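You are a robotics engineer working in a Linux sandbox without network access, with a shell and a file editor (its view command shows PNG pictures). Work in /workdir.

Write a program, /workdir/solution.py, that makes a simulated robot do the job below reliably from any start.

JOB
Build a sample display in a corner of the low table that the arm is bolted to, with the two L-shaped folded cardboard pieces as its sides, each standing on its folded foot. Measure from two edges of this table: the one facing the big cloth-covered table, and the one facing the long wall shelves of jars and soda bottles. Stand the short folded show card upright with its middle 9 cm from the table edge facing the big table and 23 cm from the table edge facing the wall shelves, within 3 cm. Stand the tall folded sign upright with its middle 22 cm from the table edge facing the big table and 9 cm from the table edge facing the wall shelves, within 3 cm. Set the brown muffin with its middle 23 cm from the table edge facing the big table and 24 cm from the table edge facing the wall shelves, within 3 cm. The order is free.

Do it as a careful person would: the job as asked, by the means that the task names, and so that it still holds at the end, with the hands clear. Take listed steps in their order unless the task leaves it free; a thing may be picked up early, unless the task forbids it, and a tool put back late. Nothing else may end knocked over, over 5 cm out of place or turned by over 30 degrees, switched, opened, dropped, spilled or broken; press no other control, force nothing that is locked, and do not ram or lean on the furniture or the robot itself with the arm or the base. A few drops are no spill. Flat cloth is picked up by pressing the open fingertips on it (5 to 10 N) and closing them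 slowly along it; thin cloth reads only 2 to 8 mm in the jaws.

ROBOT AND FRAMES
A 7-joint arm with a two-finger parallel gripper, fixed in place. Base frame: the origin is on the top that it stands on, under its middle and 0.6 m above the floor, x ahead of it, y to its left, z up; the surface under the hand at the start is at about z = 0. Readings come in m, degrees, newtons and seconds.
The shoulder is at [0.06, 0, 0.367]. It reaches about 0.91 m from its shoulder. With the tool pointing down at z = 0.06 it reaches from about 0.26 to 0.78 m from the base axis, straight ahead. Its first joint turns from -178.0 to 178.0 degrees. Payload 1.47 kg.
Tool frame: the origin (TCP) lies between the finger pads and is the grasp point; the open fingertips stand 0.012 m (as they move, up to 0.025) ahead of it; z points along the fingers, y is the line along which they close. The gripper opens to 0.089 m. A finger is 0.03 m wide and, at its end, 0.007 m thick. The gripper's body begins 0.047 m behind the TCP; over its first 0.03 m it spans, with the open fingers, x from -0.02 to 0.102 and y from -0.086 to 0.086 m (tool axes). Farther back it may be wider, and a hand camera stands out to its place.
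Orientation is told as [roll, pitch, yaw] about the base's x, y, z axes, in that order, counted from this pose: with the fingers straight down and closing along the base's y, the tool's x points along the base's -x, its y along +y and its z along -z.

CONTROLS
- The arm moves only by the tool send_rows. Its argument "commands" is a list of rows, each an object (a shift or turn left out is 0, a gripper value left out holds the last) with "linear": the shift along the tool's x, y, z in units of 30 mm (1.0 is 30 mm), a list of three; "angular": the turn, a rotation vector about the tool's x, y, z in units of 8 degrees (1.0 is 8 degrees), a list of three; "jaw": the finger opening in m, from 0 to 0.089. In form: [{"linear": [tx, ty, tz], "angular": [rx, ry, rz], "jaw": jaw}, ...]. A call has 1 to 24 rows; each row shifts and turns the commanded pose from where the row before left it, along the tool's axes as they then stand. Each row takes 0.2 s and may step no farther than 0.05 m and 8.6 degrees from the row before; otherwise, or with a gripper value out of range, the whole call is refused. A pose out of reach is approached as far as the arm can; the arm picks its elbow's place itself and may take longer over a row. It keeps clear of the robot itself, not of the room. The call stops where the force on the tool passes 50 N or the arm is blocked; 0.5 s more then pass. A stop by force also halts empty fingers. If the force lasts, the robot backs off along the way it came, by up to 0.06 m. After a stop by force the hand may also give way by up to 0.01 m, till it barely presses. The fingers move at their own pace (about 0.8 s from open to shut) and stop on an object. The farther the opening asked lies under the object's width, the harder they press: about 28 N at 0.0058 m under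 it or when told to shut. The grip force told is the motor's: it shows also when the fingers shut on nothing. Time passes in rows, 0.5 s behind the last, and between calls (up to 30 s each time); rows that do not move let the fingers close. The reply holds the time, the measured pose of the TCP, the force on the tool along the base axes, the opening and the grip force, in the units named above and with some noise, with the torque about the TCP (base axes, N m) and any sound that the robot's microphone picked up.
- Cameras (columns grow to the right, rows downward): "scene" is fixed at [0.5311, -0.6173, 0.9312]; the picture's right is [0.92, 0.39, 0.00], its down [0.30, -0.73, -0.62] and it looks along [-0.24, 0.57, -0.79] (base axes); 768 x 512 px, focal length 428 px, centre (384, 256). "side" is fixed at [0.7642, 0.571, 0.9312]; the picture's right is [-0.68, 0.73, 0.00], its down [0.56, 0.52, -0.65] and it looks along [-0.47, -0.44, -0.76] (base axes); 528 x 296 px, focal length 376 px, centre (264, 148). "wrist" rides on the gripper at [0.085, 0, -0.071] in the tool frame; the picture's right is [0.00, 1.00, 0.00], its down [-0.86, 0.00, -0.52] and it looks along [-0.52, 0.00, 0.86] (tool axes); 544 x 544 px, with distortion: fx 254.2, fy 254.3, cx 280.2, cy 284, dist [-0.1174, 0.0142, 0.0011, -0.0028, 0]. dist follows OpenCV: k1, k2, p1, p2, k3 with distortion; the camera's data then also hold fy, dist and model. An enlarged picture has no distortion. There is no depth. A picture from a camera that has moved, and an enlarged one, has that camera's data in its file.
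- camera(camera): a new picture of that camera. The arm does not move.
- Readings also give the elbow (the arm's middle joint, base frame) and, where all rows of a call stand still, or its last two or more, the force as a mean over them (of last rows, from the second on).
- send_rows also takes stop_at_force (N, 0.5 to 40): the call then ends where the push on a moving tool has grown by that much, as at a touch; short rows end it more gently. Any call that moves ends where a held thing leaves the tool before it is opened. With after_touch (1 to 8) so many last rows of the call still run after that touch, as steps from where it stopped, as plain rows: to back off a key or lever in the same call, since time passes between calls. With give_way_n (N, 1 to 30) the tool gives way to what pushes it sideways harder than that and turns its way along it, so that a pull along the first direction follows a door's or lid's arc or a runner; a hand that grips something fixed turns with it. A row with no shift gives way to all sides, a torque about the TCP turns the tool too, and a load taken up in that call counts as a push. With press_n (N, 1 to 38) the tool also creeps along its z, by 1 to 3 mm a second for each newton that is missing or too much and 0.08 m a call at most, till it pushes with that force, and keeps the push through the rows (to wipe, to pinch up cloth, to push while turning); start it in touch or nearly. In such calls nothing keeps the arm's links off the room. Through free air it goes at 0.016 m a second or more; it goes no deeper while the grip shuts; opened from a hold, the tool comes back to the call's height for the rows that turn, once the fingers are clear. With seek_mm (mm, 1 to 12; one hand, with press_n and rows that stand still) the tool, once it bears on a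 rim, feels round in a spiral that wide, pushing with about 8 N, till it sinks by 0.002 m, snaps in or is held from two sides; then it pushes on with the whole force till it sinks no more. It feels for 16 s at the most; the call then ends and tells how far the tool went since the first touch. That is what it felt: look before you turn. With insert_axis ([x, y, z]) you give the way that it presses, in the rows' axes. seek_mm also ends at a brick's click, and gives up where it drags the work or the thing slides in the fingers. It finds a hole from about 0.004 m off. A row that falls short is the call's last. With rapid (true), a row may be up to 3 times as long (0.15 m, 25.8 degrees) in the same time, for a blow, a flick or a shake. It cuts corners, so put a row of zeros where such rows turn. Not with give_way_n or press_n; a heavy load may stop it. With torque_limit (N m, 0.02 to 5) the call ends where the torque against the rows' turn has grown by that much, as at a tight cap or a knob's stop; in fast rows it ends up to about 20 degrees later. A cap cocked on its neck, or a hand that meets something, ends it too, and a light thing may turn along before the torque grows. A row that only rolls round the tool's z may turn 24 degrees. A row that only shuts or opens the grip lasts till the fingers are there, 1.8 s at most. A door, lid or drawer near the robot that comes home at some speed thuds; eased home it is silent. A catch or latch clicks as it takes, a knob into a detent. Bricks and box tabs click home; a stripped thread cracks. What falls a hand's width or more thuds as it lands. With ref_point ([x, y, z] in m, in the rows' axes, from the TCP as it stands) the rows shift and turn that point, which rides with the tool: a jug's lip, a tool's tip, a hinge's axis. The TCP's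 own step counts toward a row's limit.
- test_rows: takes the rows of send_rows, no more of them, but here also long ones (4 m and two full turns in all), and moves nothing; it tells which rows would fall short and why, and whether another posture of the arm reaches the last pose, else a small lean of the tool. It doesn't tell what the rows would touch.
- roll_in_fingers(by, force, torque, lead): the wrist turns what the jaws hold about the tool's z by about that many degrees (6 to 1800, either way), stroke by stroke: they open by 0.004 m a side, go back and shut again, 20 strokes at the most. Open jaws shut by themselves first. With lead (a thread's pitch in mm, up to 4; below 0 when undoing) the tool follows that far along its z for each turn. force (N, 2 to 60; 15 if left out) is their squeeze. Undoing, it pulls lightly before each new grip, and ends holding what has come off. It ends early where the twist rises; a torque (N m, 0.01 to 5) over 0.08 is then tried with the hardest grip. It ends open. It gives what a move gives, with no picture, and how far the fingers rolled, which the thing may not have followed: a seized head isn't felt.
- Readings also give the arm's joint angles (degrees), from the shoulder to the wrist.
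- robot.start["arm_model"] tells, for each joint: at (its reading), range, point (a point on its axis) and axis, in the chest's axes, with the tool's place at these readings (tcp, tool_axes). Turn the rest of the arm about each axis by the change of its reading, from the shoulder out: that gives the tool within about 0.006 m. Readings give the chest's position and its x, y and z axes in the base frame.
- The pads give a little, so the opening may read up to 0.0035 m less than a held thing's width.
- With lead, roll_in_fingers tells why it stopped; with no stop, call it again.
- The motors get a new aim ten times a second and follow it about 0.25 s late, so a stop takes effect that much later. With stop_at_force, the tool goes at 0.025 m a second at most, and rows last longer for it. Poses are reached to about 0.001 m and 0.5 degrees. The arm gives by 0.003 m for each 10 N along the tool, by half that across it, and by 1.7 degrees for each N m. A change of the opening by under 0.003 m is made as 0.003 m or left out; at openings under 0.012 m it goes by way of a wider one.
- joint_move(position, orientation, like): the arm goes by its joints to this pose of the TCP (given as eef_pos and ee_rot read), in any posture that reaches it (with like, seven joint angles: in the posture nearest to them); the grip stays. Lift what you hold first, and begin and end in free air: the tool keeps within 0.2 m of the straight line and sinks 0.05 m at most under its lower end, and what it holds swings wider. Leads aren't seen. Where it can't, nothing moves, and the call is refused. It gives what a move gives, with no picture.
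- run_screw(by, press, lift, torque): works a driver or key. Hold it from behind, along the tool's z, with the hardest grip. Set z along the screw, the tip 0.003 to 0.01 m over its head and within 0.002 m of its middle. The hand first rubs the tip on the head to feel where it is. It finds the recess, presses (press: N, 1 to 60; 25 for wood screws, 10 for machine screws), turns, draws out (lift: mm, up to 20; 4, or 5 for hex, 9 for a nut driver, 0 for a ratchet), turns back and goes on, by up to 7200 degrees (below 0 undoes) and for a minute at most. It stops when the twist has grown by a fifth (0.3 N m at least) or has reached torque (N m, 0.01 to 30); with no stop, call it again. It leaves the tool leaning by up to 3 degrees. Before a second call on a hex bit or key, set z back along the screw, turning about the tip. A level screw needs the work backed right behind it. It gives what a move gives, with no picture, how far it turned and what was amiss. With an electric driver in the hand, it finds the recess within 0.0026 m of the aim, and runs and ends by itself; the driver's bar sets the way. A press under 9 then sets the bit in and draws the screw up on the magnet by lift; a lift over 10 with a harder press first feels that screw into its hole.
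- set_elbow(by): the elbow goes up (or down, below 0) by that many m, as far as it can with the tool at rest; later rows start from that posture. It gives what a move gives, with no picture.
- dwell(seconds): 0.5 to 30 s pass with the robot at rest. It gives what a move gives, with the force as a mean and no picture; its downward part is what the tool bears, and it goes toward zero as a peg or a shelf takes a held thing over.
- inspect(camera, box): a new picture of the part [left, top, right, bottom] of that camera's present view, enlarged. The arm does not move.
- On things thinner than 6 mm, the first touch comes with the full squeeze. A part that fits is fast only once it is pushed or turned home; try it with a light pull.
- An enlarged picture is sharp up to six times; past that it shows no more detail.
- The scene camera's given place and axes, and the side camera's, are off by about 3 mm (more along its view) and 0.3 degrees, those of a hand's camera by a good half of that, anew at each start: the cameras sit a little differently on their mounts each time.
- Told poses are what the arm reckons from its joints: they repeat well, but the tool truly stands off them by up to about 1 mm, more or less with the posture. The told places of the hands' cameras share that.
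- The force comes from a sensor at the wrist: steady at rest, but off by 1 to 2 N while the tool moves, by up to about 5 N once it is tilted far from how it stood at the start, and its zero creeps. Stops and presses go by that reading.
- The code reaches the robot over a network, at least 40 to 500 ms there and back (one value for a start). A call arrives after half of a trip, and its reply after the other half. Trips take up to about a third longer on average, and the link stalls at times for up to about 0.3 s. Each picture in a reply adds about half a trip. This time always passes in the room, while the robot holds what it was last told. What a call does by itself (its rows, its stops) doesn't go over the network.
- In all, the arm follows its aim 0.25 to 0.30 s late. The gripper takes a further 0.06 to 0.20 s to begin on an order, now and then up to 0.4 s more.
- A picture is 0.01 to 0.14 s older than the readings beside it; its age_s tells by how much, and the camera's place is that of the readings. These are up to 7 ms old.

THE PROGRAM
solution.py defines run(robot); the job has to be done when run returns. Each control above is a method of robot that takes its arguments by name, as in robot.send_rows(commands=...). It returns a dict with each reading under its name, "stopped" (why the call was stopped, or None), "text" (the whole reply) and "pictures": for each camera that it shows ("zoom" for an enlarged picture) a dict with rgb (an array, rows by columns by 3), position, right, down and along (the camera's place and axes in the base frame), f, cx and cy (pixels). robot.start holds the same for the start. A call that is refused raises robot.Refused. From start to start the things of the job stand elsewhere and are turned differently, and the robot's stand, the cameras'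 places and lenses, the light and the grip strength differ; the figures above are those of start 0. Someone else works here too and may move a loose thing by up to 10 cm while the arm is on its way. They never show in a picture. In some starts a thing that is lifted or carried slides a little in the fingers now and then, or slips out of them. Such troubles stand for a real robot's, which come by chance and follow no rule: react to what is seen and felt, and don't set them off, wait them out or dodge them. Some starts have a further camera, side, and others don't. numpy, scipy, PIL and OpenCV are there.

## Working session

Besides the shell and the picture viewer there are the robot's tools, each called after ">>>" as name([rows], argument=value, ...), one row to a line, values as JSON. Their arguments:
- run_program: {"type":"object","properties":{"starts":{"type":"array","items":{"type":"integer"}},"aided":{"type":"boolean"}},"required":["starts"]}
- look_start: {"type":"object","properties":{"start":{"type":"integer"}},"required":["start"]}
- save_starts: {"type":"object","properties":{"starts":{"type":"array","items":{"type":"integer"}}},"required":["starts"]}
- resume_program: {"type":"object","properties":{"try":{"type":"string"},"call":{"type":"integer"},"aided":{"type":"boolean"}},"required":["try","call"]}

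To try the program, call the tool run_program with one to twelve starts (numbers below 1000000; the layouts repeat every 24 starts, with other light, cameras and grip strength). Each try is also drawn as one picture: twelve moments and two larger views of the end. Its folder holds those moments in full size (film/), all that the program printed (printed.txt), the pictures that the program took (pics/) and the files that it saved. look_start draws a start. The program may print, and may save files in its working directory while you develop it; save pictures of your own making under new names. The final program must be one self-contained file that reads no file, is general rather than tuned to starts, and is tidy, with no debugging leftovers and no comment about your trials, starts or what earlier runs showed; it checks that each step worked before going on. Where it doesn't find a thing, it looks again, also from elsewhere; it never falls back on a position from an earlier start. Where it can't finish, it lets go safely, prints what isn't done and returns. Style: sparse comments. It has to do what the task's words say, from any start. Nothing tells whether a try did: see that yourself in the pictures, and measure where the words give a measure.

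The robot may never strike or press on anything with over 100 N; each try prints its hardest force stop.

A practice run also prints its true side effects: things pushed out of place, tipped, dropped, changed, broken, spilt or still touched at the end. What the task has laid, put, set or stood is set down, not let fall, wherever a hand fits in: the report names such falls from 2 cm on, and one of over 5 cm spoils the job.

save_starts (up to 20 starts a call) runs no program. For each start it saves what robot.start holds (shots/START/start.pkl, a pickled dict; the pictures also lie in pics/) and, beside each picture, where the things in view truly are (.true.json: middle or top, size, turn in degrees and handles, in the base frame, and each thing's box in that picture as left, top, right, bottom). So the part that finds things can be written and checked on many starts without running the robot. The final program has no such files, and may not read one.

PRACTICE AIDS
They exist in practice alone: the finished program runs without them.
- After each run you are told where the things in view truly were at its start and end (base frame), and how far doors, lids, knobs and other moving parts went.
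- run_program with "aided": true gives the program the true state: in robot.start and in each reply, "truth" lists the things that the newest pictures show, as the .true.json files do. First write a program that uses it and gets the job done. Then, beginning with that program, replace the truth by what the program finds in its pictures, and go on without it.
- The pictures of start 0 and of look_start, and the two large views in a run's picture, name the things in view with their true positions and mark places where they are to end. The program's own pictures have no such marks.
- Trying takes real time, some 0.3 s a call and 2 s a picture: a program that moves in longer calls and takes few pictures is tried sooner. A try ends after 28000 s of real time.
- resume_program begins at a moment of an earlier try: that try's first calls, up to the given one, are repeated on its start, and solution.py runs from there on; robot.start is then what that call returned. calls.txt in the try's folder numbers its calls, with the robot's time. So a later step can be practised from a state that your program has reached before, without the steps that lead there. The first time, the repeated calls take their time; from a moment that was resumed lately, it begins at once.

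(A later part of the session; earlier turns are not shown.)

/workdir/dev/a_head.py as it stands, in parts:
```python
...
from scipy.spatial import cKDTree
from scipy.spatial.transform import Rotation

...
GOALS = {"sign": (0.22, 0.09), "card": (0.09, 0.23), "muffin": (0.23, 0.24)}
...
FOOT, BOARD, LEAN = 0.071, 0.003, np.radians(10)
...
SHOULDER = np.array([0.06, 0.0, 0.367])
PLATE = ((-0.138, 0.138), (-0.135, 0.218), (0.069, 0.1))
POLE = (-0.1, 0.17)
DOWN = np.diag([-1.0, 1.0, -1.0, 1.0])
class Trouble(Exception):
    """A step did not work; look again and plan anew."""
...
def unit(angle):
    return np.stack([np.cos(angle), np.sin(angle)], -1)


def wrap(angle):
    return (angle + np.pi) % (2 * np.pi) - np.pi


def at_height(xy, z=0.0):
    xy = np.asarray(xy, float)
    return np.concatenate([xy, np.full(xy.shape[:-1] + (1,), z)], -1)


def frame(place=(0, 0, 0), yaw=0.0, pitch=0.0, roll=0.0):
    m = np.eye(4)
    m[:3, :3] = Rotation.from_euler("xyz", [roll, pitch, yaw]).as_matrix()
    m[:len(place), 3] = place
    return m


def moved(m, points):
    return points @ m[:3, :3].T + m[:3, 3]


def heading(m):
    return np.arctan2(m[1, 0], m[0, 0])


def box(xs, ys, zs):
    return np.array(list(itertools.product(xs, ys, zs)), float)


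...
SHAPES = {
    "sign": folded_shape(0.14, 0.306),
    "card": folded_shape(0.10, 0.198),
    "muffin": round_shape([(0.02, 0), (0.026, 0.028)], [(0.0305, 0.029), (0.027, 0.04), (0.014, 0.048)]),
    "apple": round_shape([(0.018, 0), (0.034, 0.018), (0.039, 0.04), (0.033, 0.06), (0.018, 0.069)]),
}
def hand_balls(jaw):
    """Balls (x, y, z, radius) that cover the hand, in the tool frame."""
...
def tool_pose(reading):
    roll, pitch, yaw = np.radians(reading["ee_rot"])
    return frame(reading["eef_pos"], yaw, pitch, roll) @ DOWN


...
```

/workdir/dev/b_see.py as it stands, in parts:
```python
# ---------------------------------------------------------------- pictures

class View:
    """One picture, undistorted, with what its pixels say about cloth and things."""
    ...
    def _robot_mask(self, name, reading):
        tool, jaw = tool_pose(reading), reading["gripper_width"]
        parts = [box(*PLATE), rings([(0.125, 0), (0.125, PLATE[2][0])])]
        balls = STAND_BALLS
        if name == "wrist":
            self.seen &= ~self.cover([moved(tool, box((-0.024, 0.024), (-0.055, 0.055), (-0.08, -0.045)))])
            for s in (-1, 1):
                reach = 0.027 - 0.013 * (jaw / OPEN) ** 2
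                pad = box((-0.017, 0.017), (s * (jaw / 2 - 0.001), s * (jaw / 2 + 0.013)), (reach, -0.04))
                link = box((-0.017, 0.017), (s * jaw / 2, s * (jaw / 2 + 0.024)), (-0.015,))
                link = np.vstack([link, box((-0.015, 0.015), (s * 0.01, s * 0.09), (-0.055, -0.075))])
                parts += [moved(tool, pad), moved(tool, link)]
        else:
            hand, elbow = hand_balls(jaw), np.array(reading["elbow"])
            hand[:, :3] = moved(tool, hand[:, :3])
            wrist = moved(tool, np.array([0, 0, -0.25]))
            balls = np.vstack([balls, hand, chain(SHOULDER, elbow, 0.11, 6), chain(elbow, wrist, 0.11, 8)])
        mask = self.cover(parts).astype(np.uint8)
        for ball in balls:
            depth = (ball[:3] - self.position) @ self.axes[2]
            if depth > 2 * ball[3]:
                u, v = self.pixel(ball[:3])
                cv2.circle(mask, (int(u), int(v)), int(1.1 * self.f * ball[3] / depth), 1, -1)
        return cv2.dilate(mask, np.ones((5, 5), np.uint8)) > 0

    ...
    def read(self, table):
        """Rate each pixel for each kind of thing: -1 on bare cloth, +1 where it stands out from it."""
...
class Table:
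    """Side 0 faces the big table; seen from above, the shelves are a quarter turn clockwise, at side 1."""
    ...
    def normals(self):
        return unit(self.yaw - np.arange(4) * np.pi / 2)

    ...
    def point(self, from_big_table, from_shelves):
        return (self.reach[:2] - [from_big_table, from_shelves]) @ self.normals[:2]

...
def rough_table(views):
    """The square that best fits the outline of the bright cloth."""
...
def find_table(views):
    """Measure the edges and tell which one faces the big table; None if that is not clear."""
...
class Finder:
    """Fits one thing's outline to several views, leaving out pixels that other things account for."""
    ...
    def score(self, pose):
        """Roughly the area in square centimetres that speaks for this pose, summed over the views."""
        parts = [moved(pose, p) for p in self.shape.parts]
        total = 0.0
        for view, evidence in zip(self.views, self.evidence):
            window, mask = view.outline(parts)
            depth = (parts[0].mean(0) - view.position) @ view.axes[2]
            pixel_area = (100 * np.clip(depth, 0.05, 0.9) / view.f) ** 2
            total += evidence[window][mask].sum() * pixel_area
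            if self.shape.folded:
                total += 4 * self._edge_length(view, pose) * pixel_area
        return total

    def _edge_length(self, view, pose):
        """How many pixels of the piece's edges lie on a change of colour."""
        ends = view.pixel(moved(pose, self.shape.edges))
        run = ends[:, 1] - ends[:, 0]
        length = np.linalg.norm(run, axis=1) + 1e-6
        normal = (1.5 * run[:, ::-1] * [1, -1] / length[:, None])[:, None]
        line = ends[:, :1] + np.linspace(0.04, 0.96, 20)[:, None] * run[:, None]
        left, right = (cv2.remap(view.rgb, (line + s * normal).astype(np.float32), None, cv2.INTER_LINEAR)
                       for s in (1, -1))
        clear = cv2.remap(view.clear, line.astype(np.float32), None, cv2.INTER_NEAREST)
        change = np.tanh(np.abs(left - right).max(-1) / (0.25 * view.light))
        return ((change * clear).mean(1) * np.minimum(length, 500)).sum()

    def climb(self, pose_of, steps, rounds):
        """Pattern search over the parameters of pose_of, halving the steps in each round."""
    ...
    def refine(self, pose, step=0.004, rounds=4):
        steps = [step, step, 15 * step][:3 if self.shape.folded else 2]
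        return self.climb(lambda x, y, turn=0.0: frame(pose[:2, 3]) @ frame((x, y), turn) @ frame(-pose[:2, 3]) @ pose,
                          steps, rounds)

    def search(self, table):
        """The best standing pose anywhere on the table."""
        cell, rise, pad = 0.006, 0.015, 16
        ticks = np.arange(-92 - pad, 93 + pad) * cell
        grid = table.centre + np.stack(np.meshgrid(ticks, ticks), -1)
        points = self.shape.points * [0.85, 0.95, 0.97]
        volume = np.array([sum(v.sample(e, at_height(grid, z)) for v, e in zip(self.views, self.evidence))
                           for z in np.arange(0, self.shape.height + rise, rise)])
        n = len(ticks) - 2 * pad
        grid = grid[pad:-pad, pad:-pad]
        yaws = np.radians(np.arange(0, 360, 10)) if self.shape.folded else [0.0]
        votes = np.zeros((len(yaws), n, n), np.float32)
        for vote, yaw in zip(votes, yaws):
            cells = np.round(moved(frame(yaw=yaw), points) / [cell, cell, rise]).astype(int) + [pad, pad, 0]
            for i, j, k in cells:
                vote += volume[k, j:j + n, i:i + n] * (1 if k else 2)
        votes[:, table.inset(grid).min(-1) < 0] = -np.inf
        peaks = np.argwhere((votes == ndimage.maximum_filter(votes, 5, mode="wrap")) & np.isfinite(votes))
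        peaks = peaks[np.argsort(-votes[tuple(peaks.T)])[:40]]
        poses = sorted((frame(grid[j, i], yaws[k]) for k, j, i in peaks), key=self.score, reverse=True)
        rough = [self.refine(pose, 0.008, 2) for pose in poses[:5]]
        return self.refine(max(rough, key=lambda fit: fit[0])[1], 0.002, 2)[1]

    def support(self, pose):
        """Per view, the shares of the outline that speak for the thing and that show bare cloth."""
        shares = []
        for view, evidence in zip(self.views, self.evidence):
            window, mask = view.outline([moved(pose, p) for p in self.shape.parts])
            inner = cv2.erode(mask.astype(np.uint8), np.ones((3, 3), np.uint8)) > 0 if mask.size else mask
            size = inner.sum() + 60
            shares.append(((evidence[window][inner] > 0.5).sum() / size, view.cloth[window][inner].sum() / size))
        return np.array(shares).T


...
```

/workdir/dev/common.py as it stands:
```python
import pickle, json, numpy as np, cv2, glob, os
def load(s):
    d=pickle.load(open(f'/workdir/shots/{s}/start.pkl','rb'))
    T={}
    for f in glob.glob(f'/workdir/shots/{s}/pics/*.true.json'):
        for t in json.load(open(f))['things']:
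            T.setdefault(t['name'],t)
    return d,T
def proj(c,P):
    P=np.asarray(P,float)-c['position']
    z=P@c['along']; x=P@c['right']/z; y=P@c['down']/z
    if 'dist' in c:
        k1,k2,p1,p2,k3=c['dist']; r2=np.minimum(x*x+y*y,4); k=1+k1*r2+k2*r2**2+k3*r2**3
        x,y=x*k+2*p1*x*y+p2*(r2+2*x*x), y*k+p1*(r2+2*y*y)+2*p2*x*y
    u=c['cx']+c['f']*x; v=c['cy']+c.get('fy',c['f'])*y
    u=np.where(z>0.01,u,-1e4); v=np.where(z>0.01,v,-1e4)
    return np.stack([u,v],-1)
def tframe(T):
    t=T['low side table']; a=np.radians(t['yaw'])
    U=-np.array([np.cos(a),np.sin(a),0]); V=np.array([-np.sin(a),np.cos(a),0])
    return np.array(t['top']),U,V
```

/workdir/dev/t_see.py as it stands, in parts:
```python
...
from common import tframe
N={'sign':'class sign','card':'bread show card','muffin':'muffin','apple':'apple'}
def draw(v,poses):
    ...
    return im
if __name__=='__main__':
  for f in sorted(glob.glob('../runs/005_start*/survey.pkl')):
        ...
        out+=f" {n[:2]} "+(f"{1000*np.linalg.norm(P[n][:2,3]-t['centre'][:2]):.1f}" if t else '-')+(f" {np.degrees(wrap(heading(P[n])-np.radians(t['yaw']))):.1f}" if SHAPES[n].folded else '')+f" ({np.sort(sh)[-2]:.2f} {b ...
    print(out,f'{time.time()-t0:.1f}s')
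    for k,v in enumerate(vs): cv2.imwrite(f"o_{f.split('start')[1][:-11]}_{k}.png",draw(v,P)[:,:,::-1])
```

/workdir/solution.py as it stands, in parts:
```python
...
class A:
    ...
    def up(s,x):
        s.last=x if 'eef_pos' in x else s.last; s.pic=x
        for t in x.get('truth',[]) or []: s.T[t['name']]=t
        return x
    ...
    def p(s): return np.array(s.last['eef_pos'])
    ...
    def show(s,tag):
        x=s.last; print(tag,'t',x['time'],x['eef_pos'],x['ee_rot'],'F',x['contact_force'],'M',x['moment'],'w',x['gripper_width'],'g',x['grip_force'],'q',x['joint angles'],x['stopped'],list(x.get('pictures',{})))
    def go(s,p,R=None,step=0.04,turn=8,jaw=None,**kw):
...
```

View /workdir/dev/m.png

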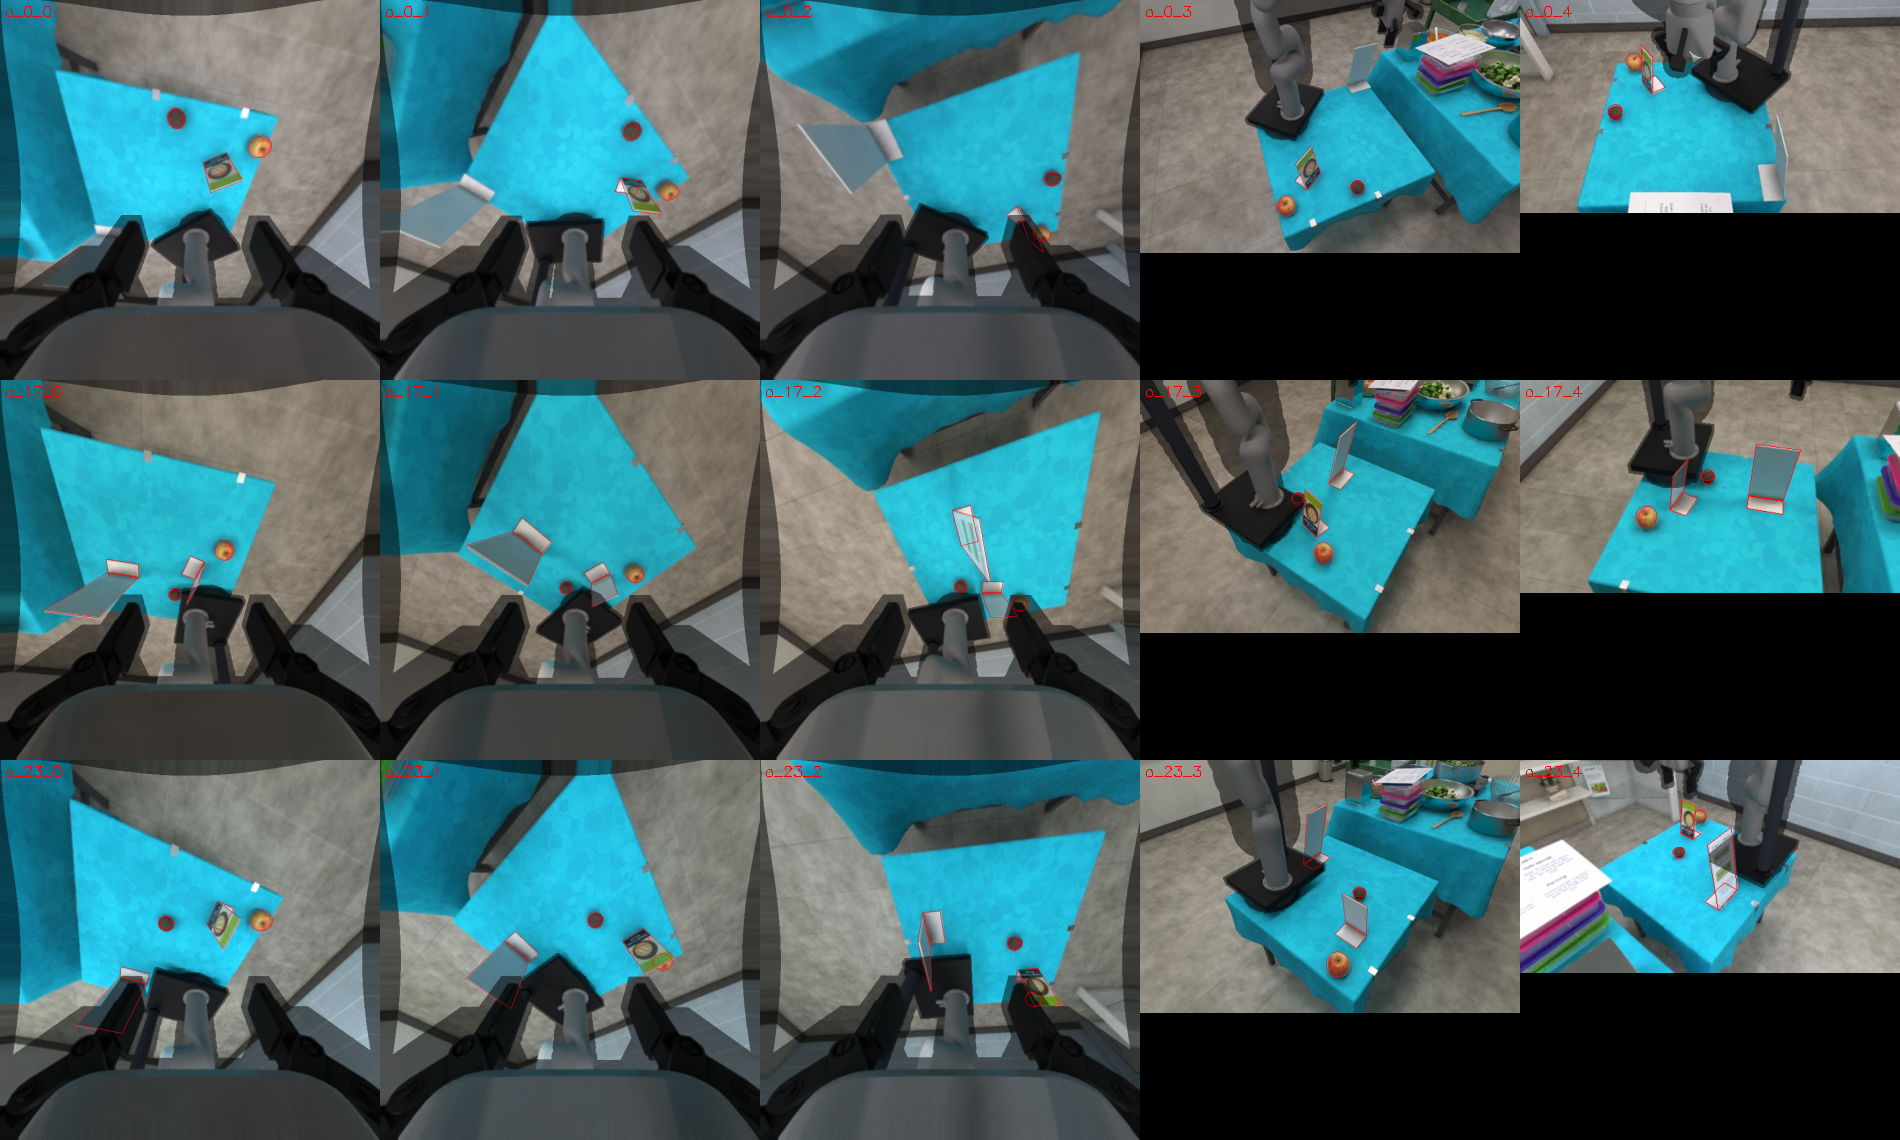

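```bash
cd /workdir/dev; python3 - <<'E'
s=open('b_see.py').read()
s=s.replace("total += 4 * self._edge_length(view, pose) * pixel_area","total += 4 * self._edge_length(view, pose)[0] * pixel_area")
s=s.replace('"""How many pixels of the piece\'s edges lie on a change of colour."""','"""How many pixels of the piece\'s edges lie on a change of colour, and how many there are."""')
s=s.replace("        return ((change * clear).mean(1) * np.minimum(length, 500)).sum()\n","        length = np.minimum(length, 500)\n        return (change * clear).mean(1) @ length, length.sum()\n")
s=s.replace("[1], 0.002, 2)[1]","[1], 0.002, 2)").replace('"""The best standing pose anywhere on the table."""','"""The best standing pose anywhere on the table, after its score."""')
old=s[s.index("            shares.append(((evidence"):]
new='''            shown = (evidence[window][inner] > 0.5).sum() / size
            if self.shape.folded:
                sharp, length = self._edge_length(view, pose)
                shown = (shown + sharp / length) / 2
            shares.append((shown, view.cloth[window][inner].sum() / size))
        return np.array(shares).T


def find_things(views, table):
    """Poses of the things that the views clearly show standing on the table."""
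    readings = []
    for order in (("sign", "card"), ("card", "sign")):
        total, poses = 0.0, {}
        for name in order:
            score, poses[name] = Finder(name, views, poses).search(table)
            total += score
        readings.append((total, poses))
    poses = max(readings, key=lambda reading: reading[0])[1]
    for name in ("muffin", "apple"):
        poses[name] = Finder(name, views, poses).search(table)[1]
    found = {}
    for name, pose in poses.items():
        shown, bare = Finder(name, views, poses).support(pose)
        if (shown > 0.2).sum() >= 2 and np.sort(bare)[-2] < 0.12 and bare.max() < 0.35:
            found[name] = pose
    return found


'''
s=s.replace(old,new); open('b_see.py','w').write(s)
E
cat > c_plan.py <<'E'
# ---------------------------------------------------------------- planning

LIFT = 0.015
TRAVEL_Z = 0.48
TIGHT, ROOMY = 0.008, 0.05
MUFFIN_JAW, BOARD_JAW = 0.084, 0.055


def frames(places, z=0.0):
    """Poses for rows of (x, y, yaw)."""
    m = np.tile(np.eye(4), (len(places), 1, 1))
    m[:, :2, 0], m[:, :2, 1] = unit(places[:, 2]), unit(places[:, 2] + np.pi / 2)
    m[:, :3, 3] = at_height(places[:, :2], z)
    return m


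def place_of(pose):
    return np.array([*pose[:2, 3], heading(pose)])


def spread(poses, points):
    return points @ poses[:, :3, :3].transpose(0, 2, 1) + poses[:, None, :3, 3]


def discomfort(room):
    return np.where(room < TIGHT, np.inf, (np.clip(ROOMY - room, 0, None) / 0.015) ** 2)


def grips(name):
    """Ways to hold a thing: the tool's pose in the thing's frame, and a cost."""
    shape = SHAPES[name]
    if not shape.folded:
        return [(frame((0, 0, 0.031 + 0.01 * abs(np.sin(tilt))), pitch=tilt) @ DOWN, 8 * abs(tilt))
                for tilt in np.radians([0, -12, -24, -32, 12])]
    panel = frame((0, BOARD / 2 - FOOT / 2, 0), roll=-LEAN)
    return [(panel @ frame((0, 0, shape.height / np.cos(LEAN) - 0.027), side, tilt) @ DOWN, 12 * abs(tilt))
            for side in (0, np.pi) for tilt in np.radians([0, -15, 15])]


def jaw_for(name):
    return BOARD_JAW if SHAPES[name].folded else MUFFIN_JAW


def arm_layout(tools):
    """With the elbow up: the wrist, the elbow, the arm's bearing and the last joint's turn."""
    axis = tools[:, :3, 2]
    joint = tools[:, :3, 3] - 0.247 * axis
    bearing = np.arctan2(joint[:, 1] - SHOULDER[1], joint[:, 0] - SHOULDER[0])
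    out = at_height(unit(bearing))
    offset = out - axis * (out * axis).sum(1, keepdims=True)
    wrist = joint - 0.076 * offset / np.linalg.norm(offset, axis=1, keepdims=True)
    upper, fore = 0.298, 0.351
    span = np.linalg.norm(wrist - SHOULDER, axis=1)
    rise = np.arctan2(wrist[:, 2] - SHOULDER[2], ((wrist - SHOULDER) * out).sum(1))
    rise += np.arccos(np.clip((span ** 2 + upper ** 2 - fore ** 2) / (2 * span * upper), -1, 1))
    elbow = SHOULDER + upper * (out * np.cos(rise)[:, None] + np.outer(np.sin(rise), [0, 0, 1]))
    return wrist, elbow, bearing, wrap(bearing - np.arctan2(tools[:, 1, 0], tools[:, 0, 0]))


def way_down(grasps):
    """Tool poses at travel height, over the things, just clear of the thing, and on it."""
    def raised(z, farthest):
        m = hover.copy()
        out = m[:, :2, 3] - SHOULDER[:2]
        radius = np.linalg.norm(out, axis=1, keepdims=True)
        m[:, :2, 3] = SHOULDER[:2] + out / radius * np.clip(radius, 0.24, farthest)
        m[:, 2, 3] = np.maximum(z, m[:, 2, 3])
        return m
    hover = grasps @ frame((0, 0, -0.07))
    return np.stack([raised(TRAVEL_Z, 0.48), raised(0.36, 0.6), hover, grasps], 1)


class Room:
    """How far the arm, and what it carries, stay from other things and from the arm's own limits."""

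    def __init__(self, table, poses):
        def solid(pose, corners, radius=0.0):
            low, high = np.min(corners, 0), np.max(corners, 0)
            return np.linalg.inv(pose @ frame((low + high) / 2)), (high - low) / 2, radius

        self.table = table
        self.stand = [solid(np.eye(4), box(*PLATE)), solid(np.eye(4), [(0, 0, 0)], 0.125),
                      solid(np.eye(4), [(*SHOULDER[:2], 0.1), SHOULDER], 0.06),
                      solid(np.eye(4), [(*POLE, 0.1), (*POLE, 1.0)], 0.04)]
        big_table = box((0.09, 1.0), (-1.2, 1.2), (-0.6, 0.41))
        self.others = [solid(frame(table.point(0, 0), table.yaw), big_table)]
        for name, pose in poses.items():
            shape = SHAPES[name]
            if shape.folded:
                panel = box((-shape.width / 2, shape.width / 2), (0, BOARD), (0, shape.height / np.cos(LEAN)))
                self.others += [solid(pose, shape.parts[0]), solid(pose @ frame((0, -FOOT / 2), roll=-LEAN), panel)]
            else:
                self.others.append(solid(pose, [(0, 0, shape.height / 2)], shape.width / 2))

    @staticmethod
    def _gap(solids, points, radii):
        points = points.astype(np.float32)
        gap = np.full(len(points), ROOMY)
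        middle = points.mean(1)
        extent = (np.linalg.norm(points - middle[:, None], axis=2) + radii).max(1)
        for inverse, half, radius in solids:
            def distance(p):
                local = np.maximum(np.abs(moved(inverse.astype(np.float32), p)) - half.astype(np.float32), 0)
                return np.sqrt(np.einsum("...i,...i", local, local)) - radius
            near = distance(middle) - extent < ROOMY
            if near.any():
                gap[near] = np.minimum(gap[near], (distance(points[near]) - radii).min(1))
        return gap

    def for_arm(self, tools, jaw):
        hand = hand_balls(jaw)
        wrist, elbow, bearing, twist = arm_layout(tools)
        forearm = wrist[:, None] + np.linspace(0, 0.8, 5)[:, None] * (elbow - wrist)[:, None]
        span = np.linalg.norm(wrist - SHOULDER, axis=1)
        radial = ((wrist - SHOULDER)[:, :2] * unit(bearing)).sum(1)
        return np.min([self._gap(self.stand + self.others, spread(tools, hand[:, :3]), hand[:, 3]),
                       self._gap(self.others, forearm, 0.085),
                       span - 0.15, 0.64 - span, radial - 0.085, 0.1 * (np.radians(160) - np.abs(twist))], 0)

    def for_thing(self, name, places, z=0.0):
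        points = spread(frames(places, z), SHAPES[name].points)
        return np.minimum(self._gap(self.stand + self.others, points, 0.0),
                          self.table.inset(places[:, :2]).min(1) - 0.015)

    def for_visit(self, name, grip, places):
        """The least room on the way down to the thing, for each of its places."""
        way = way_down(frames(places) @ grip)
        tools = np.concatenate([way[:, :-1] + t * np.diff(way, axis=1) for t in np.linspace(0.2, 1, 5)], 1)
        return self.for_arm(tools.reshape(-1, 4, 4), jaw_for(name)).reshape(len(places), -1).min(1)

    def for_carry(self, name, grip, places):
        jaw = BOARD if SHAPES[name].folded else SHAPES[name].width
        return np.minimum(self.for_arm(frames(places, LIFT) @ grip, jaw), self.for_thing(name, places, LIFT))


def path_length(places):
    return np.linalg.norm(np.diff(places, axis=0) * [1, 1, 0.08], axis=1)


def subdivide(places, step):
    at = np.concatenate([[0], np.cumsum(path_length(places) + 1e-9)])
    marks = np.linspace(0, at[-1], int(at[-1] / step) + 2)
    return np.column_stack([np.interp(marks, at, column) for column in places.T])


def carry_path(room, name, grip, start, end):
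    """Places (x, y, yaw) that take the thing low over the table, round the others; None if there are none."""
    cell, turns, table = 0.02, 24, room.table
    inset = table.inset(start[:2])
    ticks = [np.arange(-int(inset[k + 2] / cell) - 1, int(inset[k] / cell) + 2) for k in (0, 1)] + [np.arange(turns)]
    index = np.stack(np.meshgrid(*ticks, indexing="ij"), -1).reshape(-1, 3)
    places = start + np.column_stack([index[:, :2] * cell @ table.normals[:2], index[:, 2] * 2 * np.pi / turns])
    first = np.abs(index).sum(1).argmin()
    last = (np.linalg.norm(places[:, :2] - end[:2], axis=1) + np.abs(wrap(places[:, 2] - end[2]))).argmin()
    cost = 1 + discomfort(room.for_carry(name, grip, places))
    cost[[first, last]] = 1 + discomfort(TIGHT)
    ids = np.arange(len(places)).reshape([len(t) for t in ticks])
    links = []
    for step in itertools.product((0, 1, -1), repeat=3):
        if step > (0, 0, 0):
            a, b = ids.ravel(), np.roll(ids, step, (0, 1, 2)).ravel()
            weight = (cost[a] + cost[b]) / 2 * np.linalg.norm(np.multiply(step, [cell, cell, 0.16 * np.pi / turns]))
            links.append(np.column_stack([weight, a, b])[np.isfinite(weight)])
    weight, a, b = np.vstack(links).T
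    graph = sparse.csr_matrix((weight, (a.astype(int), b.astype(int))), (ids.size,) * 2)
    total, before = dijkstra(graph, directed=False, indices=last, return_predecessors=True)
    if not np.isfinite(total[first]):
        return None
    route = [first]
    while route[-1] != last:
        route.append(before[route[-1]])
    route = np.vstack([start, places[route[1:-1]], end])
    route[:, 2] = np.unwrap(route[:, 2])

    def toll(section):
        fine = subdivide(section, 0.006)
        gaps = room.for_carry(name, grip, fine)
        return (1 + discomfort(np.maximum(gaps, TIGHT))).mean() * path_length(fine).sum(), gaps.min()

    keep = [0]
    while keep[-1] < len(route) - 1:
        i = keep[-1]
        for j in range(len(route) - 1, i, -1):
            (straight, straight_gap), (bent, bent_gap) = toll(route[[i, j]]), toll(route[i:j + 1])
            if j == i + 1 or (straight <= 1.03 * bent and straight_gap > bent_gap - 0.002):
                keep.append(j)
                break
    return route[keep]


@dataclass
class Move:
    cost: float
    name: str
    grip: np.ndarray
    start: np.ndarray
    end: np.ndarray
    path: np.ndarray = None


def goal_place(table, name):
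    """Each piece stands along its table edge, with the print toward the muffin and the foot outward."""
    yaw = table.yaw + {"sign": np.pi, "card": -np.pi / 2, "muffin": 0.0}[name]
    return np.array([*table.point(*GOALS[name]), yaw])


def move_options(table, poses, name, end):
    """The ways to take a thing and to set it at end, best first, judged by the room at both ends."""
    room = Room(table, {n: p for n, p in poses.items() if n != name})
    turns = np.outer([0.0] if SHAPES[name].folded else np.radians(np.arange(0, 360, 10)), [0, 0, 1])
    starts, ends = place_of(poses[name]) + turns, end + turns
    landing = discomfort(room.for_thing(name, end[None]))[0]
    options = []
    for grip, cost in grips(name) if np.isfinite(landing) else []:
        take, leave = (discomfort(room.for_visit(name, grip, p)) for p in (starts, ends))
        twist = [arm_layout(frames(p) @ grip)[3] for p in (starts, ends)]
        pairs = (take + 0.3 * np.abs(twist[0]))[:, None] + leave + 0.4 * np.abs(twist[0][:, None] - twist[1])
        i, j = np.unravel_index(pairs.argmin(), pairs.shape)
        if np.isfinite(pairs[i, j]):
            options.append(Move(cost + landing + pairs[i, j], name, grip, starts[i], ends[j]))
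    return sorted(options, key=lambda move: move.cost)


def plan_moves(table, poses, todo):
    """Yield first moves, with paths: those of the roomiest orders, then ones that set a thing aside."""
    def best_order(poses, todo):
        costs = [cost for cost, _ in openings(poses, todo)]
        return min(costs, default=np.inf) if todo else 0.0

    def openings(poses, todo):
        for name in todo:
            end = goal_place(table, name)
            options = move_options(table, poses, name, end)
            if options:
                rest = best_order({**poses, name: frames(end[None])[0]}, [n for n in todo if n != name])
                yield from ((move.cost + rest, move) for move in options)

    def detours():
        spots = [table.point(u, v) for u in np.arange(0.1, 0.65, 0.12) for v in np.arange(0.1, 0.65, 0.12)]
        for name in set(GOALS) & set(poses):
            for spot in spots:
                end = np.array([*spot, heading(poses[name])])
                options = move_options(table, poses, name, end)
                if options and options[0].cost < 12 and np.linalg.norm(spot - poses[name][:2, 3]) > 0.08:
                    rest = best_order({**poses, name: frames(end[None])[0]}, sorted({name, *todo}))
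                    yield options[0].cost + rest + 10 * (name not in todo), options[0]

    for candidates in (openings(poses, todo), detours()):
        for cost, move in sorted(candidates, key=lambda c: c[0])[:12]:
            if np.isfinite(cost):
                room = Room(table, {n: p for n, p in poses.items() if n != move.name})
                move.path = carry_path(room, move.name, move.grip, move.start, move.end)
                if move.path is not None:
                    yield move


E
cat a_head.py b_see.py c_plan.py > lib.py; python3 t_see.py | cut -c1-150 | head -3; cat > t_plan.py <<'E'
from lib import *; from common import load,tframe; import time,sys
N={'sign':'class sign','card':'bread show card','muffin':'muffin','apple':'apple'}
def world(s):
    T={}
    for k in (s,s+24):
        try: T.update(load(k)[1])
        except FileNotFoundError: pass
    C,U,V=tframe(T); tab=Table(np.arctan2(U[1],U[0]),np.array([C@U+.37,C@V+.36,.37-C@U,.36-C@V]))
    return tab,{n:frame(T[N[n]]['centre'][:2],np.radians(T[N[n]]['yaw'])) for n in N if N[n] in T}
def solve(tab,P):
    todo=list(GOALS); out=''
    for k in range(6):
        if not todo: break
        m=next(plan_moves(tab,P,todo),None)
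        if m is None: out+=' STUCK'; break
        room=Room(tab,{n:p for n,p in P.items() if n!=m.name}); g=room.for_carry(m.name,m.grip,subdivide(m.path,.005))
        v=room.for_visit(m.name,m.grip,np.array([m.start,m.end]))
        P[m.name]=frames(m.end[None])[0]
        park=np.linalg.norm(m.end[:2]-goal_place(tab,m.name)[:2])>.01
        todo=[n for n in GOALS if n in todo and n!=m.name or n==m.name and park]
        out+=f" | {m.name[:4]}{'*'*int(park)} t{np.degrees(np.arcsin(m.grip[2,0])):.0f} v{v[0]*1e3:.0f},{v[1]*1e3:.0f} c{g.min()*1e3:.0f} n{len(m.path)} L{path_length(m.path).sum():.2f}"
    return out
if __name__=='__main__':
    for s in range(24):
        t0=time.time(); print(s,solve(*world(s)),f'{time.time()-t0:.1f}s',flush=True)
E
python3 t_plan.py
```

```text
0   tab -1 1 0.0 g 1.5 | si 1.2 0.2 (0.41 0.00) ca 2.0 0.3 (0.82 0.03) mu 1.2 (0.92 0.04) ap - (0.88 0.00) 3.1s
1   tab -1 1 0.0 g 1.5 | si 0.5 -0.7 (0.67 0.00) ca 2.5 0.4 (0.84 0.04) mu 3.0 (0.82 0.02) ap - (0.83 0.01) 3.6s
10  tab 2 -2 0.0 g 2.8 | si 2.2 -1.7 (0.72 0.02) ca 0.0 1.4 (0.81 0.02) mu 1.4 (0.88 0.05) ap - (0.90 0.00) 2.8s
0  | muff t0 v50,50 c47 n2 L0.24 | sign t0 v33,50 c27 n5 L0.67 | card t0 v50,50 c48 n6 L0.72 2.0s
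1  | muff t-24 v50,50 c48 n2 L0.29 | sign t0 v50,50 c44 n5 L0.60 | card t0 v50,50 c40 n6 L0.67 2.0s
2  | muff t-24 v48,50 c40 n2 L0.25 | sign t0 v50,45 c19 n7 L0.55 | card t0 v50,47 c43 n5 L0.62 2.2s
3  | muff t0 v50,50 c50 n2 L0.08 | sign t0 v50,45 c44 n5 L0.51 | card t0 v50,47 c41 n8 L0.71 2.1s
4  | sign t0 v50,50 c43 n6 L0.59 | muff t0 v50,49 c50 n2 L0.14 | card t0 v50,50 c45 n8 L0.66 2.4s
5  | card t0 v50,50 c50 n2 L0.19 | muff t0 v50,42 c48 n2 L0.23 | sign t0 v50,50 c32 n5 L0.75 1.8s
6  | muff t0 v50,50 c50 n2 L0.19 | sign t15 v50,50 c48 n5 L0.58 | card t0 v50,25 c45 n6 L0.72 1.9s
7  | sign t0 v50,47 c44 n5 L0.62 | card t0 v50,50 c50 n2 L0.29 | muff t-12 v32,45 c31 n2 L0.30 2.0s
8  | muff t0 v50,50 c50 n2 L0.15 | card t0 v50,50 c47 n3 L0.39 | sign t0 v50,50 c47 n5 L0.74 1.9s
9  | card t0 v50,50 c50 n2 L0.26 | muff t-12 v47,50 c45 n2 L0.27 | sign t0 v50,50 c27 n7 L0.65 2.4s
10  | sign t0 v50,45 c21 n6 L0.55 | muff t0 v50,50 c50 n2 L0.13 | card t0 v50,47 c44 n6 L0.67 2.4s
11  | card t0 v50,47 c50 n2 L0.30 | sign t0 v50,45 c46 n3 L0.34 | muff t0 v35,46 c42 n2 L0.33 2.0s
12  | muff t-12 v50,50 c50 n2 L0.29 | sign t0 v50,29 c44 n5 L0.69 | card t0 v50,34 c41 n7 L0.53 2.3s
13  | muff t0 v50,50 c50 n2 L0.08 | card t0 v50,34 c50 n3 L0.29 | sign t0 v50,29 c43 n5 L0.78 1.9s
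14  | muff t-32 v30,49 c12 n5 L0.49 | sign t0 v50,50 c42 n5 L0.37 | card t0 v35,50 c40 n4 L0.48 2.2s
15  | card t0 v50,47 c50 n2 L0.30 | muff t0 v50,42 c50 n2 L0.16 | sign t0 v50,45 c32 n9 L0.63 2.2s
16  | muff t-24 v50,50 c48 n3 L0.37 | sign t0 v50,43 c43 n5 L0.40 | card t0 v50,50 c45 n6 L0.65 2.2s
17  | sign t15 v50,50 c50 n2 L0.34 | muff t-32 v30,50 c18 n2 L0.36 | card t0 v20,28 c21 n5 L0.54 2.0s
18  | muff t-12 v50,50 c50 n2 L0.24 | card t0 v50,50 c48 n4 L0.30 | sign t0 v50,27 c49 n6 L0.65 1.9s
19  | muff t-12 v50,50 c50 n2 L0.27 | sign t0 v50,45 c44 n5 L0.47 | card t0 v50,47 c50 n6 L0.74 2.0s
20  | muff t0 v45,50 c50 n2 L0.21 | sign t0 v48,45 c43 n4 L0.51 | card t0 v50,47 c47 n5 L0.58 2.2s
21  | muff t-32 v38,49 c18 n7 L0.51 | card t0 v50,46 c43 n4 L0.43 | sign t0 v50,50 c40 n6 L0.54 2.3s
22  | muff t0 v50,50 c50 n2 L0.16 | sign t0 v35,50 c35 n5 L0.64 | card t0 v50,50 c47 n5 L0.73 2.0s
23  | muff t0 v50,50 c50 n2 L0.12 | sign t0 v50,45 c34 n5 L0.63 | card t0 v50,47 c46 n6 L0.70 2.2s
```

```bash
cd /workdir/dev; sed -i 's/^from scipy.spatial import cKDTree\n//; /cKDTree/d; s/import Rotation$/import Rotation, Slerp/' a_head.py; cat > d_act.py <<'E'
# ---------------------------------------------------------------- the arm

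ROW_TIME = 0.2


def difference(a, b):
    """Shift and rotation vector that lead from pose a to pose b, in a's axes."""
    m = np.linalg.inv(a) @ b
    return m[:3, 3], Rotation.from_matrix(m[:3, :3]).as_rotvec()


def rows_through(poses):
    steps = (difference(a, b) for a, b in zip(poses, poses[1:]))
    return [{"linear": (shift / 0.03).tolist(), "angular": (np.degrees(turn) / 8).tolist()} for shift, turn in steps]


class Arm:
    def __init__(self, robot):
        self.robot, self.reading = robot, robot.start
        self.aim = self.pose

    @property
    def pose(self):
        return tool_pose(self.reading)

    def _arrived(self, reply, aim):
        self.reading = reply
        shift, turn = difference(self.pose, aim)
        there = not reply["stopped"] and np.linalg.norm(shift) < 0.005 and np.linalg.norm(turn) < np.radians(2.5)
        self.aim = aim if there else self.pose
        return there

    def follow(self, poses, speed=0.18, turn_speed=0.6, **limits):
        """Move through the poses, easing in and out; False if stopped or fallen short."""
        poses = np.array([self.aim, *poses])
        steps = [difference(a, b) for a, b in zip(poses, poses[1:])]
        times = np.cumsum([0] + [max(np.linalg.norm(s) / speed, np.linalg.norm(t) / turn_speed, 1e-6) for s, t in steps])
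        turning = Slerp(times, Rotation.from_matrix(poses[:, :3, :3]))
        calls = np.linspace(0, times[-1], int(times[-1] / (20 * ROW_TIME)) + 2)
        for begin, finish in zip(calls, calls[1:]):
            pace = np.array([0.35, 0.7] + [1.0] * max(int(np.ceil((finish - begin) / ROW_TIME)) - 1, 0) + [0.4, 0.0])
            marks = np.minimum(begin + (finish - begin) * np.cumsum(pace) / pace.sum(), times[-1])
            way = np.tile(np.eye(4), (len(marks), 1, 1))
            way[:, :3, :3] = turning(marks).as_matrix()
            way[:, :3, 3] = np.column_stack([np.interp(marks, times, c) for c in poses[:, :3, 3].T])
            if not self._arrived(self.robot.send_rows(commands=rows_through([self.aim, *way]), **limits), way[-1]):
                return False
        return True

    def go(self, poses, **options):
        if not self.follow(poses, **options):
            raise Trouble(f"the arm did not get there ({self.reading['stopped'] or 'it fell short'})")

    def travel(self, pose):
        """Go to a pose at travel height, ending with the elbow up."""
        _, _, bearing, twist = arm_layout(pose[None])
        like = [float(np.degrees(bearing[0])), -15, 0, 105, 0, 85, float(np.degrees(twist[0]))]
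        angles = Rotation.from_matrix((pose @ DOWN)[:3, :3]).as_euler("xyz", degrees=True)
        try:
            reply = self.robot.joint_move(position=pose[:3, 3].tolist(), orientation=angles.tolist(), like=like)
        except self.robot.Refused as refusal:
            raise Trouble(f"the arm cannot travel there ({refusal})") from None
        if not self._arrived(reply, pose):
            raise Trouble("the arm did not get to its travel pose")

    def rise(self):
        """Draw the fingers straight back, then go up to travel height."""
        top, above, hover, _ = way_down(self.aim[None])[0]
        if self.aim[2, 3] < 0.35:
            self.follow([hover], speed=0.1)
            self.follow([above, top])
        elif self.aim[2, 3] < TRAVEL_Z - 0.02:
            self.follow([top])

    def can_reach(self, poses):
        reply = self.robot.test_rows(commands=rows_through([self.aim, *poses]))
        return True

    def jaw(self, width):
        self.reading = self.robot.send_rows(commands=[{"jaw": float(width)}])
        return self.reading["gripper_width"]

    def look(self, camera):
        return View(camera, self.robot.camera(camera=camera)["pictures"][camera], self.reading)


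# ---------------------------------------------------------------- the job

SURVEYS = ([(-32, 0.42, 0.5), (0, 0.42, 0.5), (32, 0.42, 0.5)],
           [(-52, 0.38, 0.52), (-16, 0.48, 0.48), (16, 0.48, 0.48), (52, 0.38, 0.52)],
           [(-42, 0.3, 0.55), (-10, 0.3, 0.55), (20, 0.36, 0.55), (66, 0.3, 0.55)])
MUFFIN_FORCE = 2.5
NAMES = {"sign": "the tall sign", "card": "the short show card", "muffin": "the muffin"}


class Job:
    def __init__(self, robot):
        self.arm = Arm(robot)
        self.first_views = [View(name, picture, robot.start) for name, picture in robot.start["pictures"].items()]
        self.fixed_cameras = [name for name in ("scene", "side") if name in robot.start["pictures"]]
        self.table, self.poses, self.holding = None, {}, None

    def survey(self):
        """Look over the table, from other places too if need be, and note where the things stand."""
        arm, self.poses = self.arm, {}
        for stations in SURVEYS:
            arm.rise()
            middle = (self.table or rough_table(self.first_views)).centre - SHOULDER[:2]
            bearing = np.arctan2(middle[1], middle[0])
            if wrap(arm_layout(arm.aim[None])[2][0] - bearing) > 0:
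                stations = stations[::-1]
            views = []
            for offset, radius, z in stations:
                toward = bearing + np.radians(offset)
                try:
                    arm.travel(frame(at_height(SHOULDER[:2] + radius * unit(toward), z), toward + np.pi) @ DOWN)
                except Trouble as trouble:
                    print(trouble)
                views.append(arm.look("wrist"))
            views += [arm.look(camera) for camera in self.fixed_cameras]
            if self.table is None:
                self.first_views += views
                self.table = find_table(self.first_views)
            if self.table is not None:
                found = find_things([view.read(self.table) for view in views], self.table)
                if len(found) >= len(self.poses):
                    self.poses = found
                if len(found) == len(SHAPES):
                    return

    def in_place(self, name, tolerance):
        if name not in self.poses:
            return False
        error = place_of(self.poses[name]) - goal_place(self.table, name)
        return np.linalg.norm(error[:2]) < tolerance and (name == "muffin" or abs(wrap(error[2])) < 12 * tolerance)

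    def check_unmoved(self, cameras):
        """Take new pictures and make sure that no thing has left its place."""
        views = [self.arm.look(camera).read(self.table) for camera in cameras]
        for name, pose in self.poses.items():
            if name != self.holding and Finder(name, views, {}).support(pose)[1].max() > 0.28:
                raise Trouble(f"the {name} is no longer where it was")
        return views

    def sight(self, name, tolerance):
        """Measure the thing anew from the hand's camera."""
        finder = Finder(name, self.check_unmoved(["wrist"]), self.poses)
        _, pose = finder.refine(self.poses[name], 0.003, 3)
        change = place_of(pose) - place_of(self.poses[name])
        shown, bare = finder.support(pose)
        if np.linalg.norm(change[:2]) > tolerance or abs(wrap(change[2])) > 0.15 or shown[0] < 0.1 or bare[0] > 0.15:
            raise Trouble(f"the {name} is not seen where it is expected")
        self.poses[name] = pose
        return change

    def take(self, move):
        arm, name = self.arm, move.name
        _, above, hover, _ = way_down(frames(move.start[None]) @ move.grip)[0]
        arm.jaw(jaw_for(name))
        self.check_unmoved(["wrist", "scene"])
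        arm.go([above])
        if above[2, 3] - hover[2, 3] > 0.06:
            self.check_unmoved(["wrist"])
        arm.go([hover], speed=0.14)
        move.start = move.start + self.sight(name, 0.015)
        _, _, hover, grasp = way_down(frames(move.start[None]) @ move.grip)[0]
        arm.go([hover])
        arm.go([grasp], speed=0.025, stop_at_force=5)
        self.sight(name, 0.008)
        self.holding = name
        if SHAPES[name].folded:
            arm.jaw(0.016)
            if not 0.001 < arm.jaw(0.0) < 0.007:
                raise Trouble(f"the fingers did not close on the {name}'s board")
        else:
            self.squeeze_gently(SHAPES[name].width)

    def squeeze_gently(self, width):
        for opening in np.arange(width + 0.002, width - 0.02, -0.0032):
            self.arm.jaw(opening)
            if self.arm.reading["grip_force"] > MUFFIN_FORCE:
                return
        if self.arm.reading["grip_force"] < 0.8:
            raise Trouble("the fingers did not find the muffin")

    def seen_grip(self, name, grip, view):
        """How the thing sits between the fingers now; None if it is not there."""
        tool, inverse = self.arm.pose, np.linalg.inv(grip)
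        finder = Finder(name, [view], self.poses)
        steps = [0.006, 0.04] if SHAPES[name].folded else [0.004, 0.004]

        def slid(down, other):
            if SHAPES[name].folded:
                return tool @ frame(pitch=other) @ frame((0, 0, down)) @ inverse
            return tool @ frame((other, 0, down)) @ inverse

        _, pose = finder.climb(slid, steps, 4)
        shown, bare = finder.support(pose)
        return np.linalg.inv(pose) @ tool if shown[0] > 0.1 and bare[0] < 0.15 else None

    def carry(self, move):
        """Carry the thing low over the table, in stretches, watching how it sits in the fingers."""
        arm, name, first = self.arm, move.name, move.grip
        path = subdivide(move.path, 0.01)
        path += np.linspace(1, 0, len(path))[:, None] * (move.start - path[0])
        stretches = [path[:1]] + np.array_split(path[1:], len(path) // 17 + 1)
        for stretch in stretches:
            arrived = arm.follow(frames(stretch, LIFT) @ move.grip, speed=0.08, turn_speed=0.45)
            view = arm.look("wrist").read(self.table)
            grip = self.seen_grip(name, move.grip, view)
            if grip is None or arm.reading["gripper_width"] < 0.001:
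                self.holding = None
                raise Trouble(f"the {name} slipped out of the fingers")
            move.grip = grip
            shift, turn = difference(first, grip)
            if not arrived or np.linalg.norm(shift) > 0.014 or np.linalg.norm(turn) > 0.14:
                raise Trouble(f"the {name} slid in the fingers or the arm was stopped")
            for other, pose in self.poses.items():
                if other != name and Finder(other, [view], {}).support(pose)[1][0] > 0.28:
                    raise Trouble(f"the {other} is no longer where it was")

    def set_down(self, move, place=None):
        """Lower the thing level until the table bears it; by default, right where it is."""
        arm = self.arm
        held = arm.aim @ np.linalg.inv(move.grip)
        place = (place_of(held) if place is None else place)[None]
        arm.follow(frames(place, 0.008) @ move.grip, speed=0.04, turn_speed=0.15)
        depth = -0.008 if SHAPES[move.name].folded else -0.002
        arm.follow(frames(place, depth) @ move.grip, speed=0.012, stop_at_force=3)

    def shift(self, move):
        try:
            self.take(move)
            self.carry(move)
            self.set_down(move, move.end)
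        except Trouble:
            if self.holding:
                self.set_down(move)
            raise
        finally:
            self.holding = None
            self.arm.jaw(jaw_for(move.name))
            self.arm.rise()

    def next_move(self, todo):
        """The best planned move that the arm confirms it can make; the arm is then over its start."""
        for move in plan_moves(self.table, self.poses, todo):
            first, last = way_down(frames(np.array([move.start, move.end])) @ move.grip)
            try:
                self.arm.travel(first[0])
            except Trouble:
                continue
            path = subdivide(move.path, max(path_length(move.path).sum() / 14, 0.02))
            if self.arm.can_reach([*first[1:], *(frames(path, LIFT) @ move.grip), *last[:0:-1]]):
                return move
        return None

    def work(self):
        for attempt in range(16):
            self.survey()
            todo = [name for name in GOALS if name in self.poses and not self.in_place(name, 0.016)]
            move = self.next_move(todo) if todo and attempt < 15 else None
            if move is None:
                return
            try:
                self.shift(move)
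            except Trouble as trouble:
                print(f"{trouble}; looking again")

    def report(self):
        if self.table is None:
            print("Not done: the table's edges were not found.")
            return
        for name, label in NAMES.items():
            if name not in self.poses:
                print(f"Not done: {label} was not found standing on the table.")
                continue
            big, shelves = 100 * self.table.inset(self.poses[name][:2, 3])[:2]
            print(f"{'Done' if self.in_place(name, 0.028) else 'Not done'}: {label} stands {big:.1f} cm from "
                  f"the big table's side and {shelves:.1f} cm from the shelves' side.")


def run(robot):
    job = Job(robot)
    job.work()
    job.report()
E
cat > z_debug.py <<'E'


import pickle as _pk
_L = open('log.txt', 'w'); _N = {'sign': 'class sign', 'card': 'bread show card', 'muffin': 'muffin', 'apple': 'apple'}; _T = {}; _S = []
def _log(*a):
    print(*a, file=_L, flush=True)
def _r(x, k=3):
    return np.round(np.asarray(x, float), k).tolist()
class _Spy:
    def __init__(s, r):
        s.r, s.start, s.Refused, s.n, s.last = r, r.start, r.Refused, 0, r.start
    def __getattr__(s, n):
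        def call(**k):
            x = getattr(s.r, n)(**k); s.n += 1
            for t in x.get('truth') or []: _T[t['name']] = t
            if 'eef_pos' in x and n != 'test_rows':
                s.last = x; c = k.get('commands', [])
                _log(s.n, n[:5], len(c), c[0].get('jaw', '') if c else '', k.get('stop_at_force', ''), 't', x['time'], _r(x['eef_pos']), x['ee_rot'], 'F', x['contact_force'], 'w', x['gripper_width'], 'g', x['grip_force'], 'q', [round(q) for q in x['joint angles']], x['stopped'] or '', x.get('sound', ''))
                extra = set(x) - set(s.start) - {"joints allow a turn about the tool's z of", 'mean force', 'truth'}
                if extra: _log('   EXTRA', {e: x[e] for e in extra})
            elif n == 'test_rows': _log(s.n, 'test', {a: b for a, b in x.items() if a != 'truth'})
            else:
                _log(s.n, n, k.get('camera')); _pk.dump((k.get('camera'), {a: b for a, b in x['pictures'][k['camera']].items() if a != 'rgb'}, {a: b for a, b in s.last.items() if a != 'pictures'}, x.get('truth')), open(f'v{s.n:03}.pkl', 'wb'))
            return x
        return call
def _tr(n):
    t = _T.get(_N[n]); return t and (t['centre'], t.get('yaw'), t.get('tilt'), t.get('foot_top_z'))
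def _wrap(cls, name, show):
    f = getattr(cls, name)
    def g(self, *a, **k):
        try: x = f(self, *a, **k)
        except Trouble as e:
            _log('  TROUBLE in', name, e); raise
        _log('  >', name, show(self, a, x)); return x
    setattr(cls, name, g)
_pl = lambda p: _r([*p[:2, 3], np.degrees(heading(p))])
_wrap(Job, 'survey', lambda s, a, x: ({n: (_pl(p), _tr(n)) for n, p in s.poses.items()}, s.table, _pk.dump((s.table.yaw, s.table.reach), open('table.pkl', 'wb')) if s.table else 0))
_wrap(Job, 'sight', lambda s, a, x: (a[0], _r(x, 4), _pl(s.poses[a[0]]), _tr(a[0])))
_wrap(Job, 'next_move', lambda s, a, x: x and (x.name, round(x.cost, 1), 'tilt', round(np.degrees(np.arcsin(x.grip[2, 0]))), _r(x.path, 2)))
_wrap(Job, 'seen_grip', lambda s, a, x: None if x is None else (_r(difference(a[1], x)[0], 4), _r(np.degrees(difference(a[1], x)[1]), 1), _r((s.arm.pose @ np.linalg.inv(x))[:3, 3], 4), _tr(a[0])))
_run = run
def run(robot):
    _run(_Spy(robot))
E
cat > build.sh <<'E'
cd /workdir/dev; cat a_head.py b_see.py c_plan.py d_act.py > lib.py
if [ "$1" = final ]; then cp lib.py ../solution.py; else cat lib.py z_debug.py > ../solution.py; fi
python3 -c "import lib"
E
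sh build.sh
```

```text
(no output)
```

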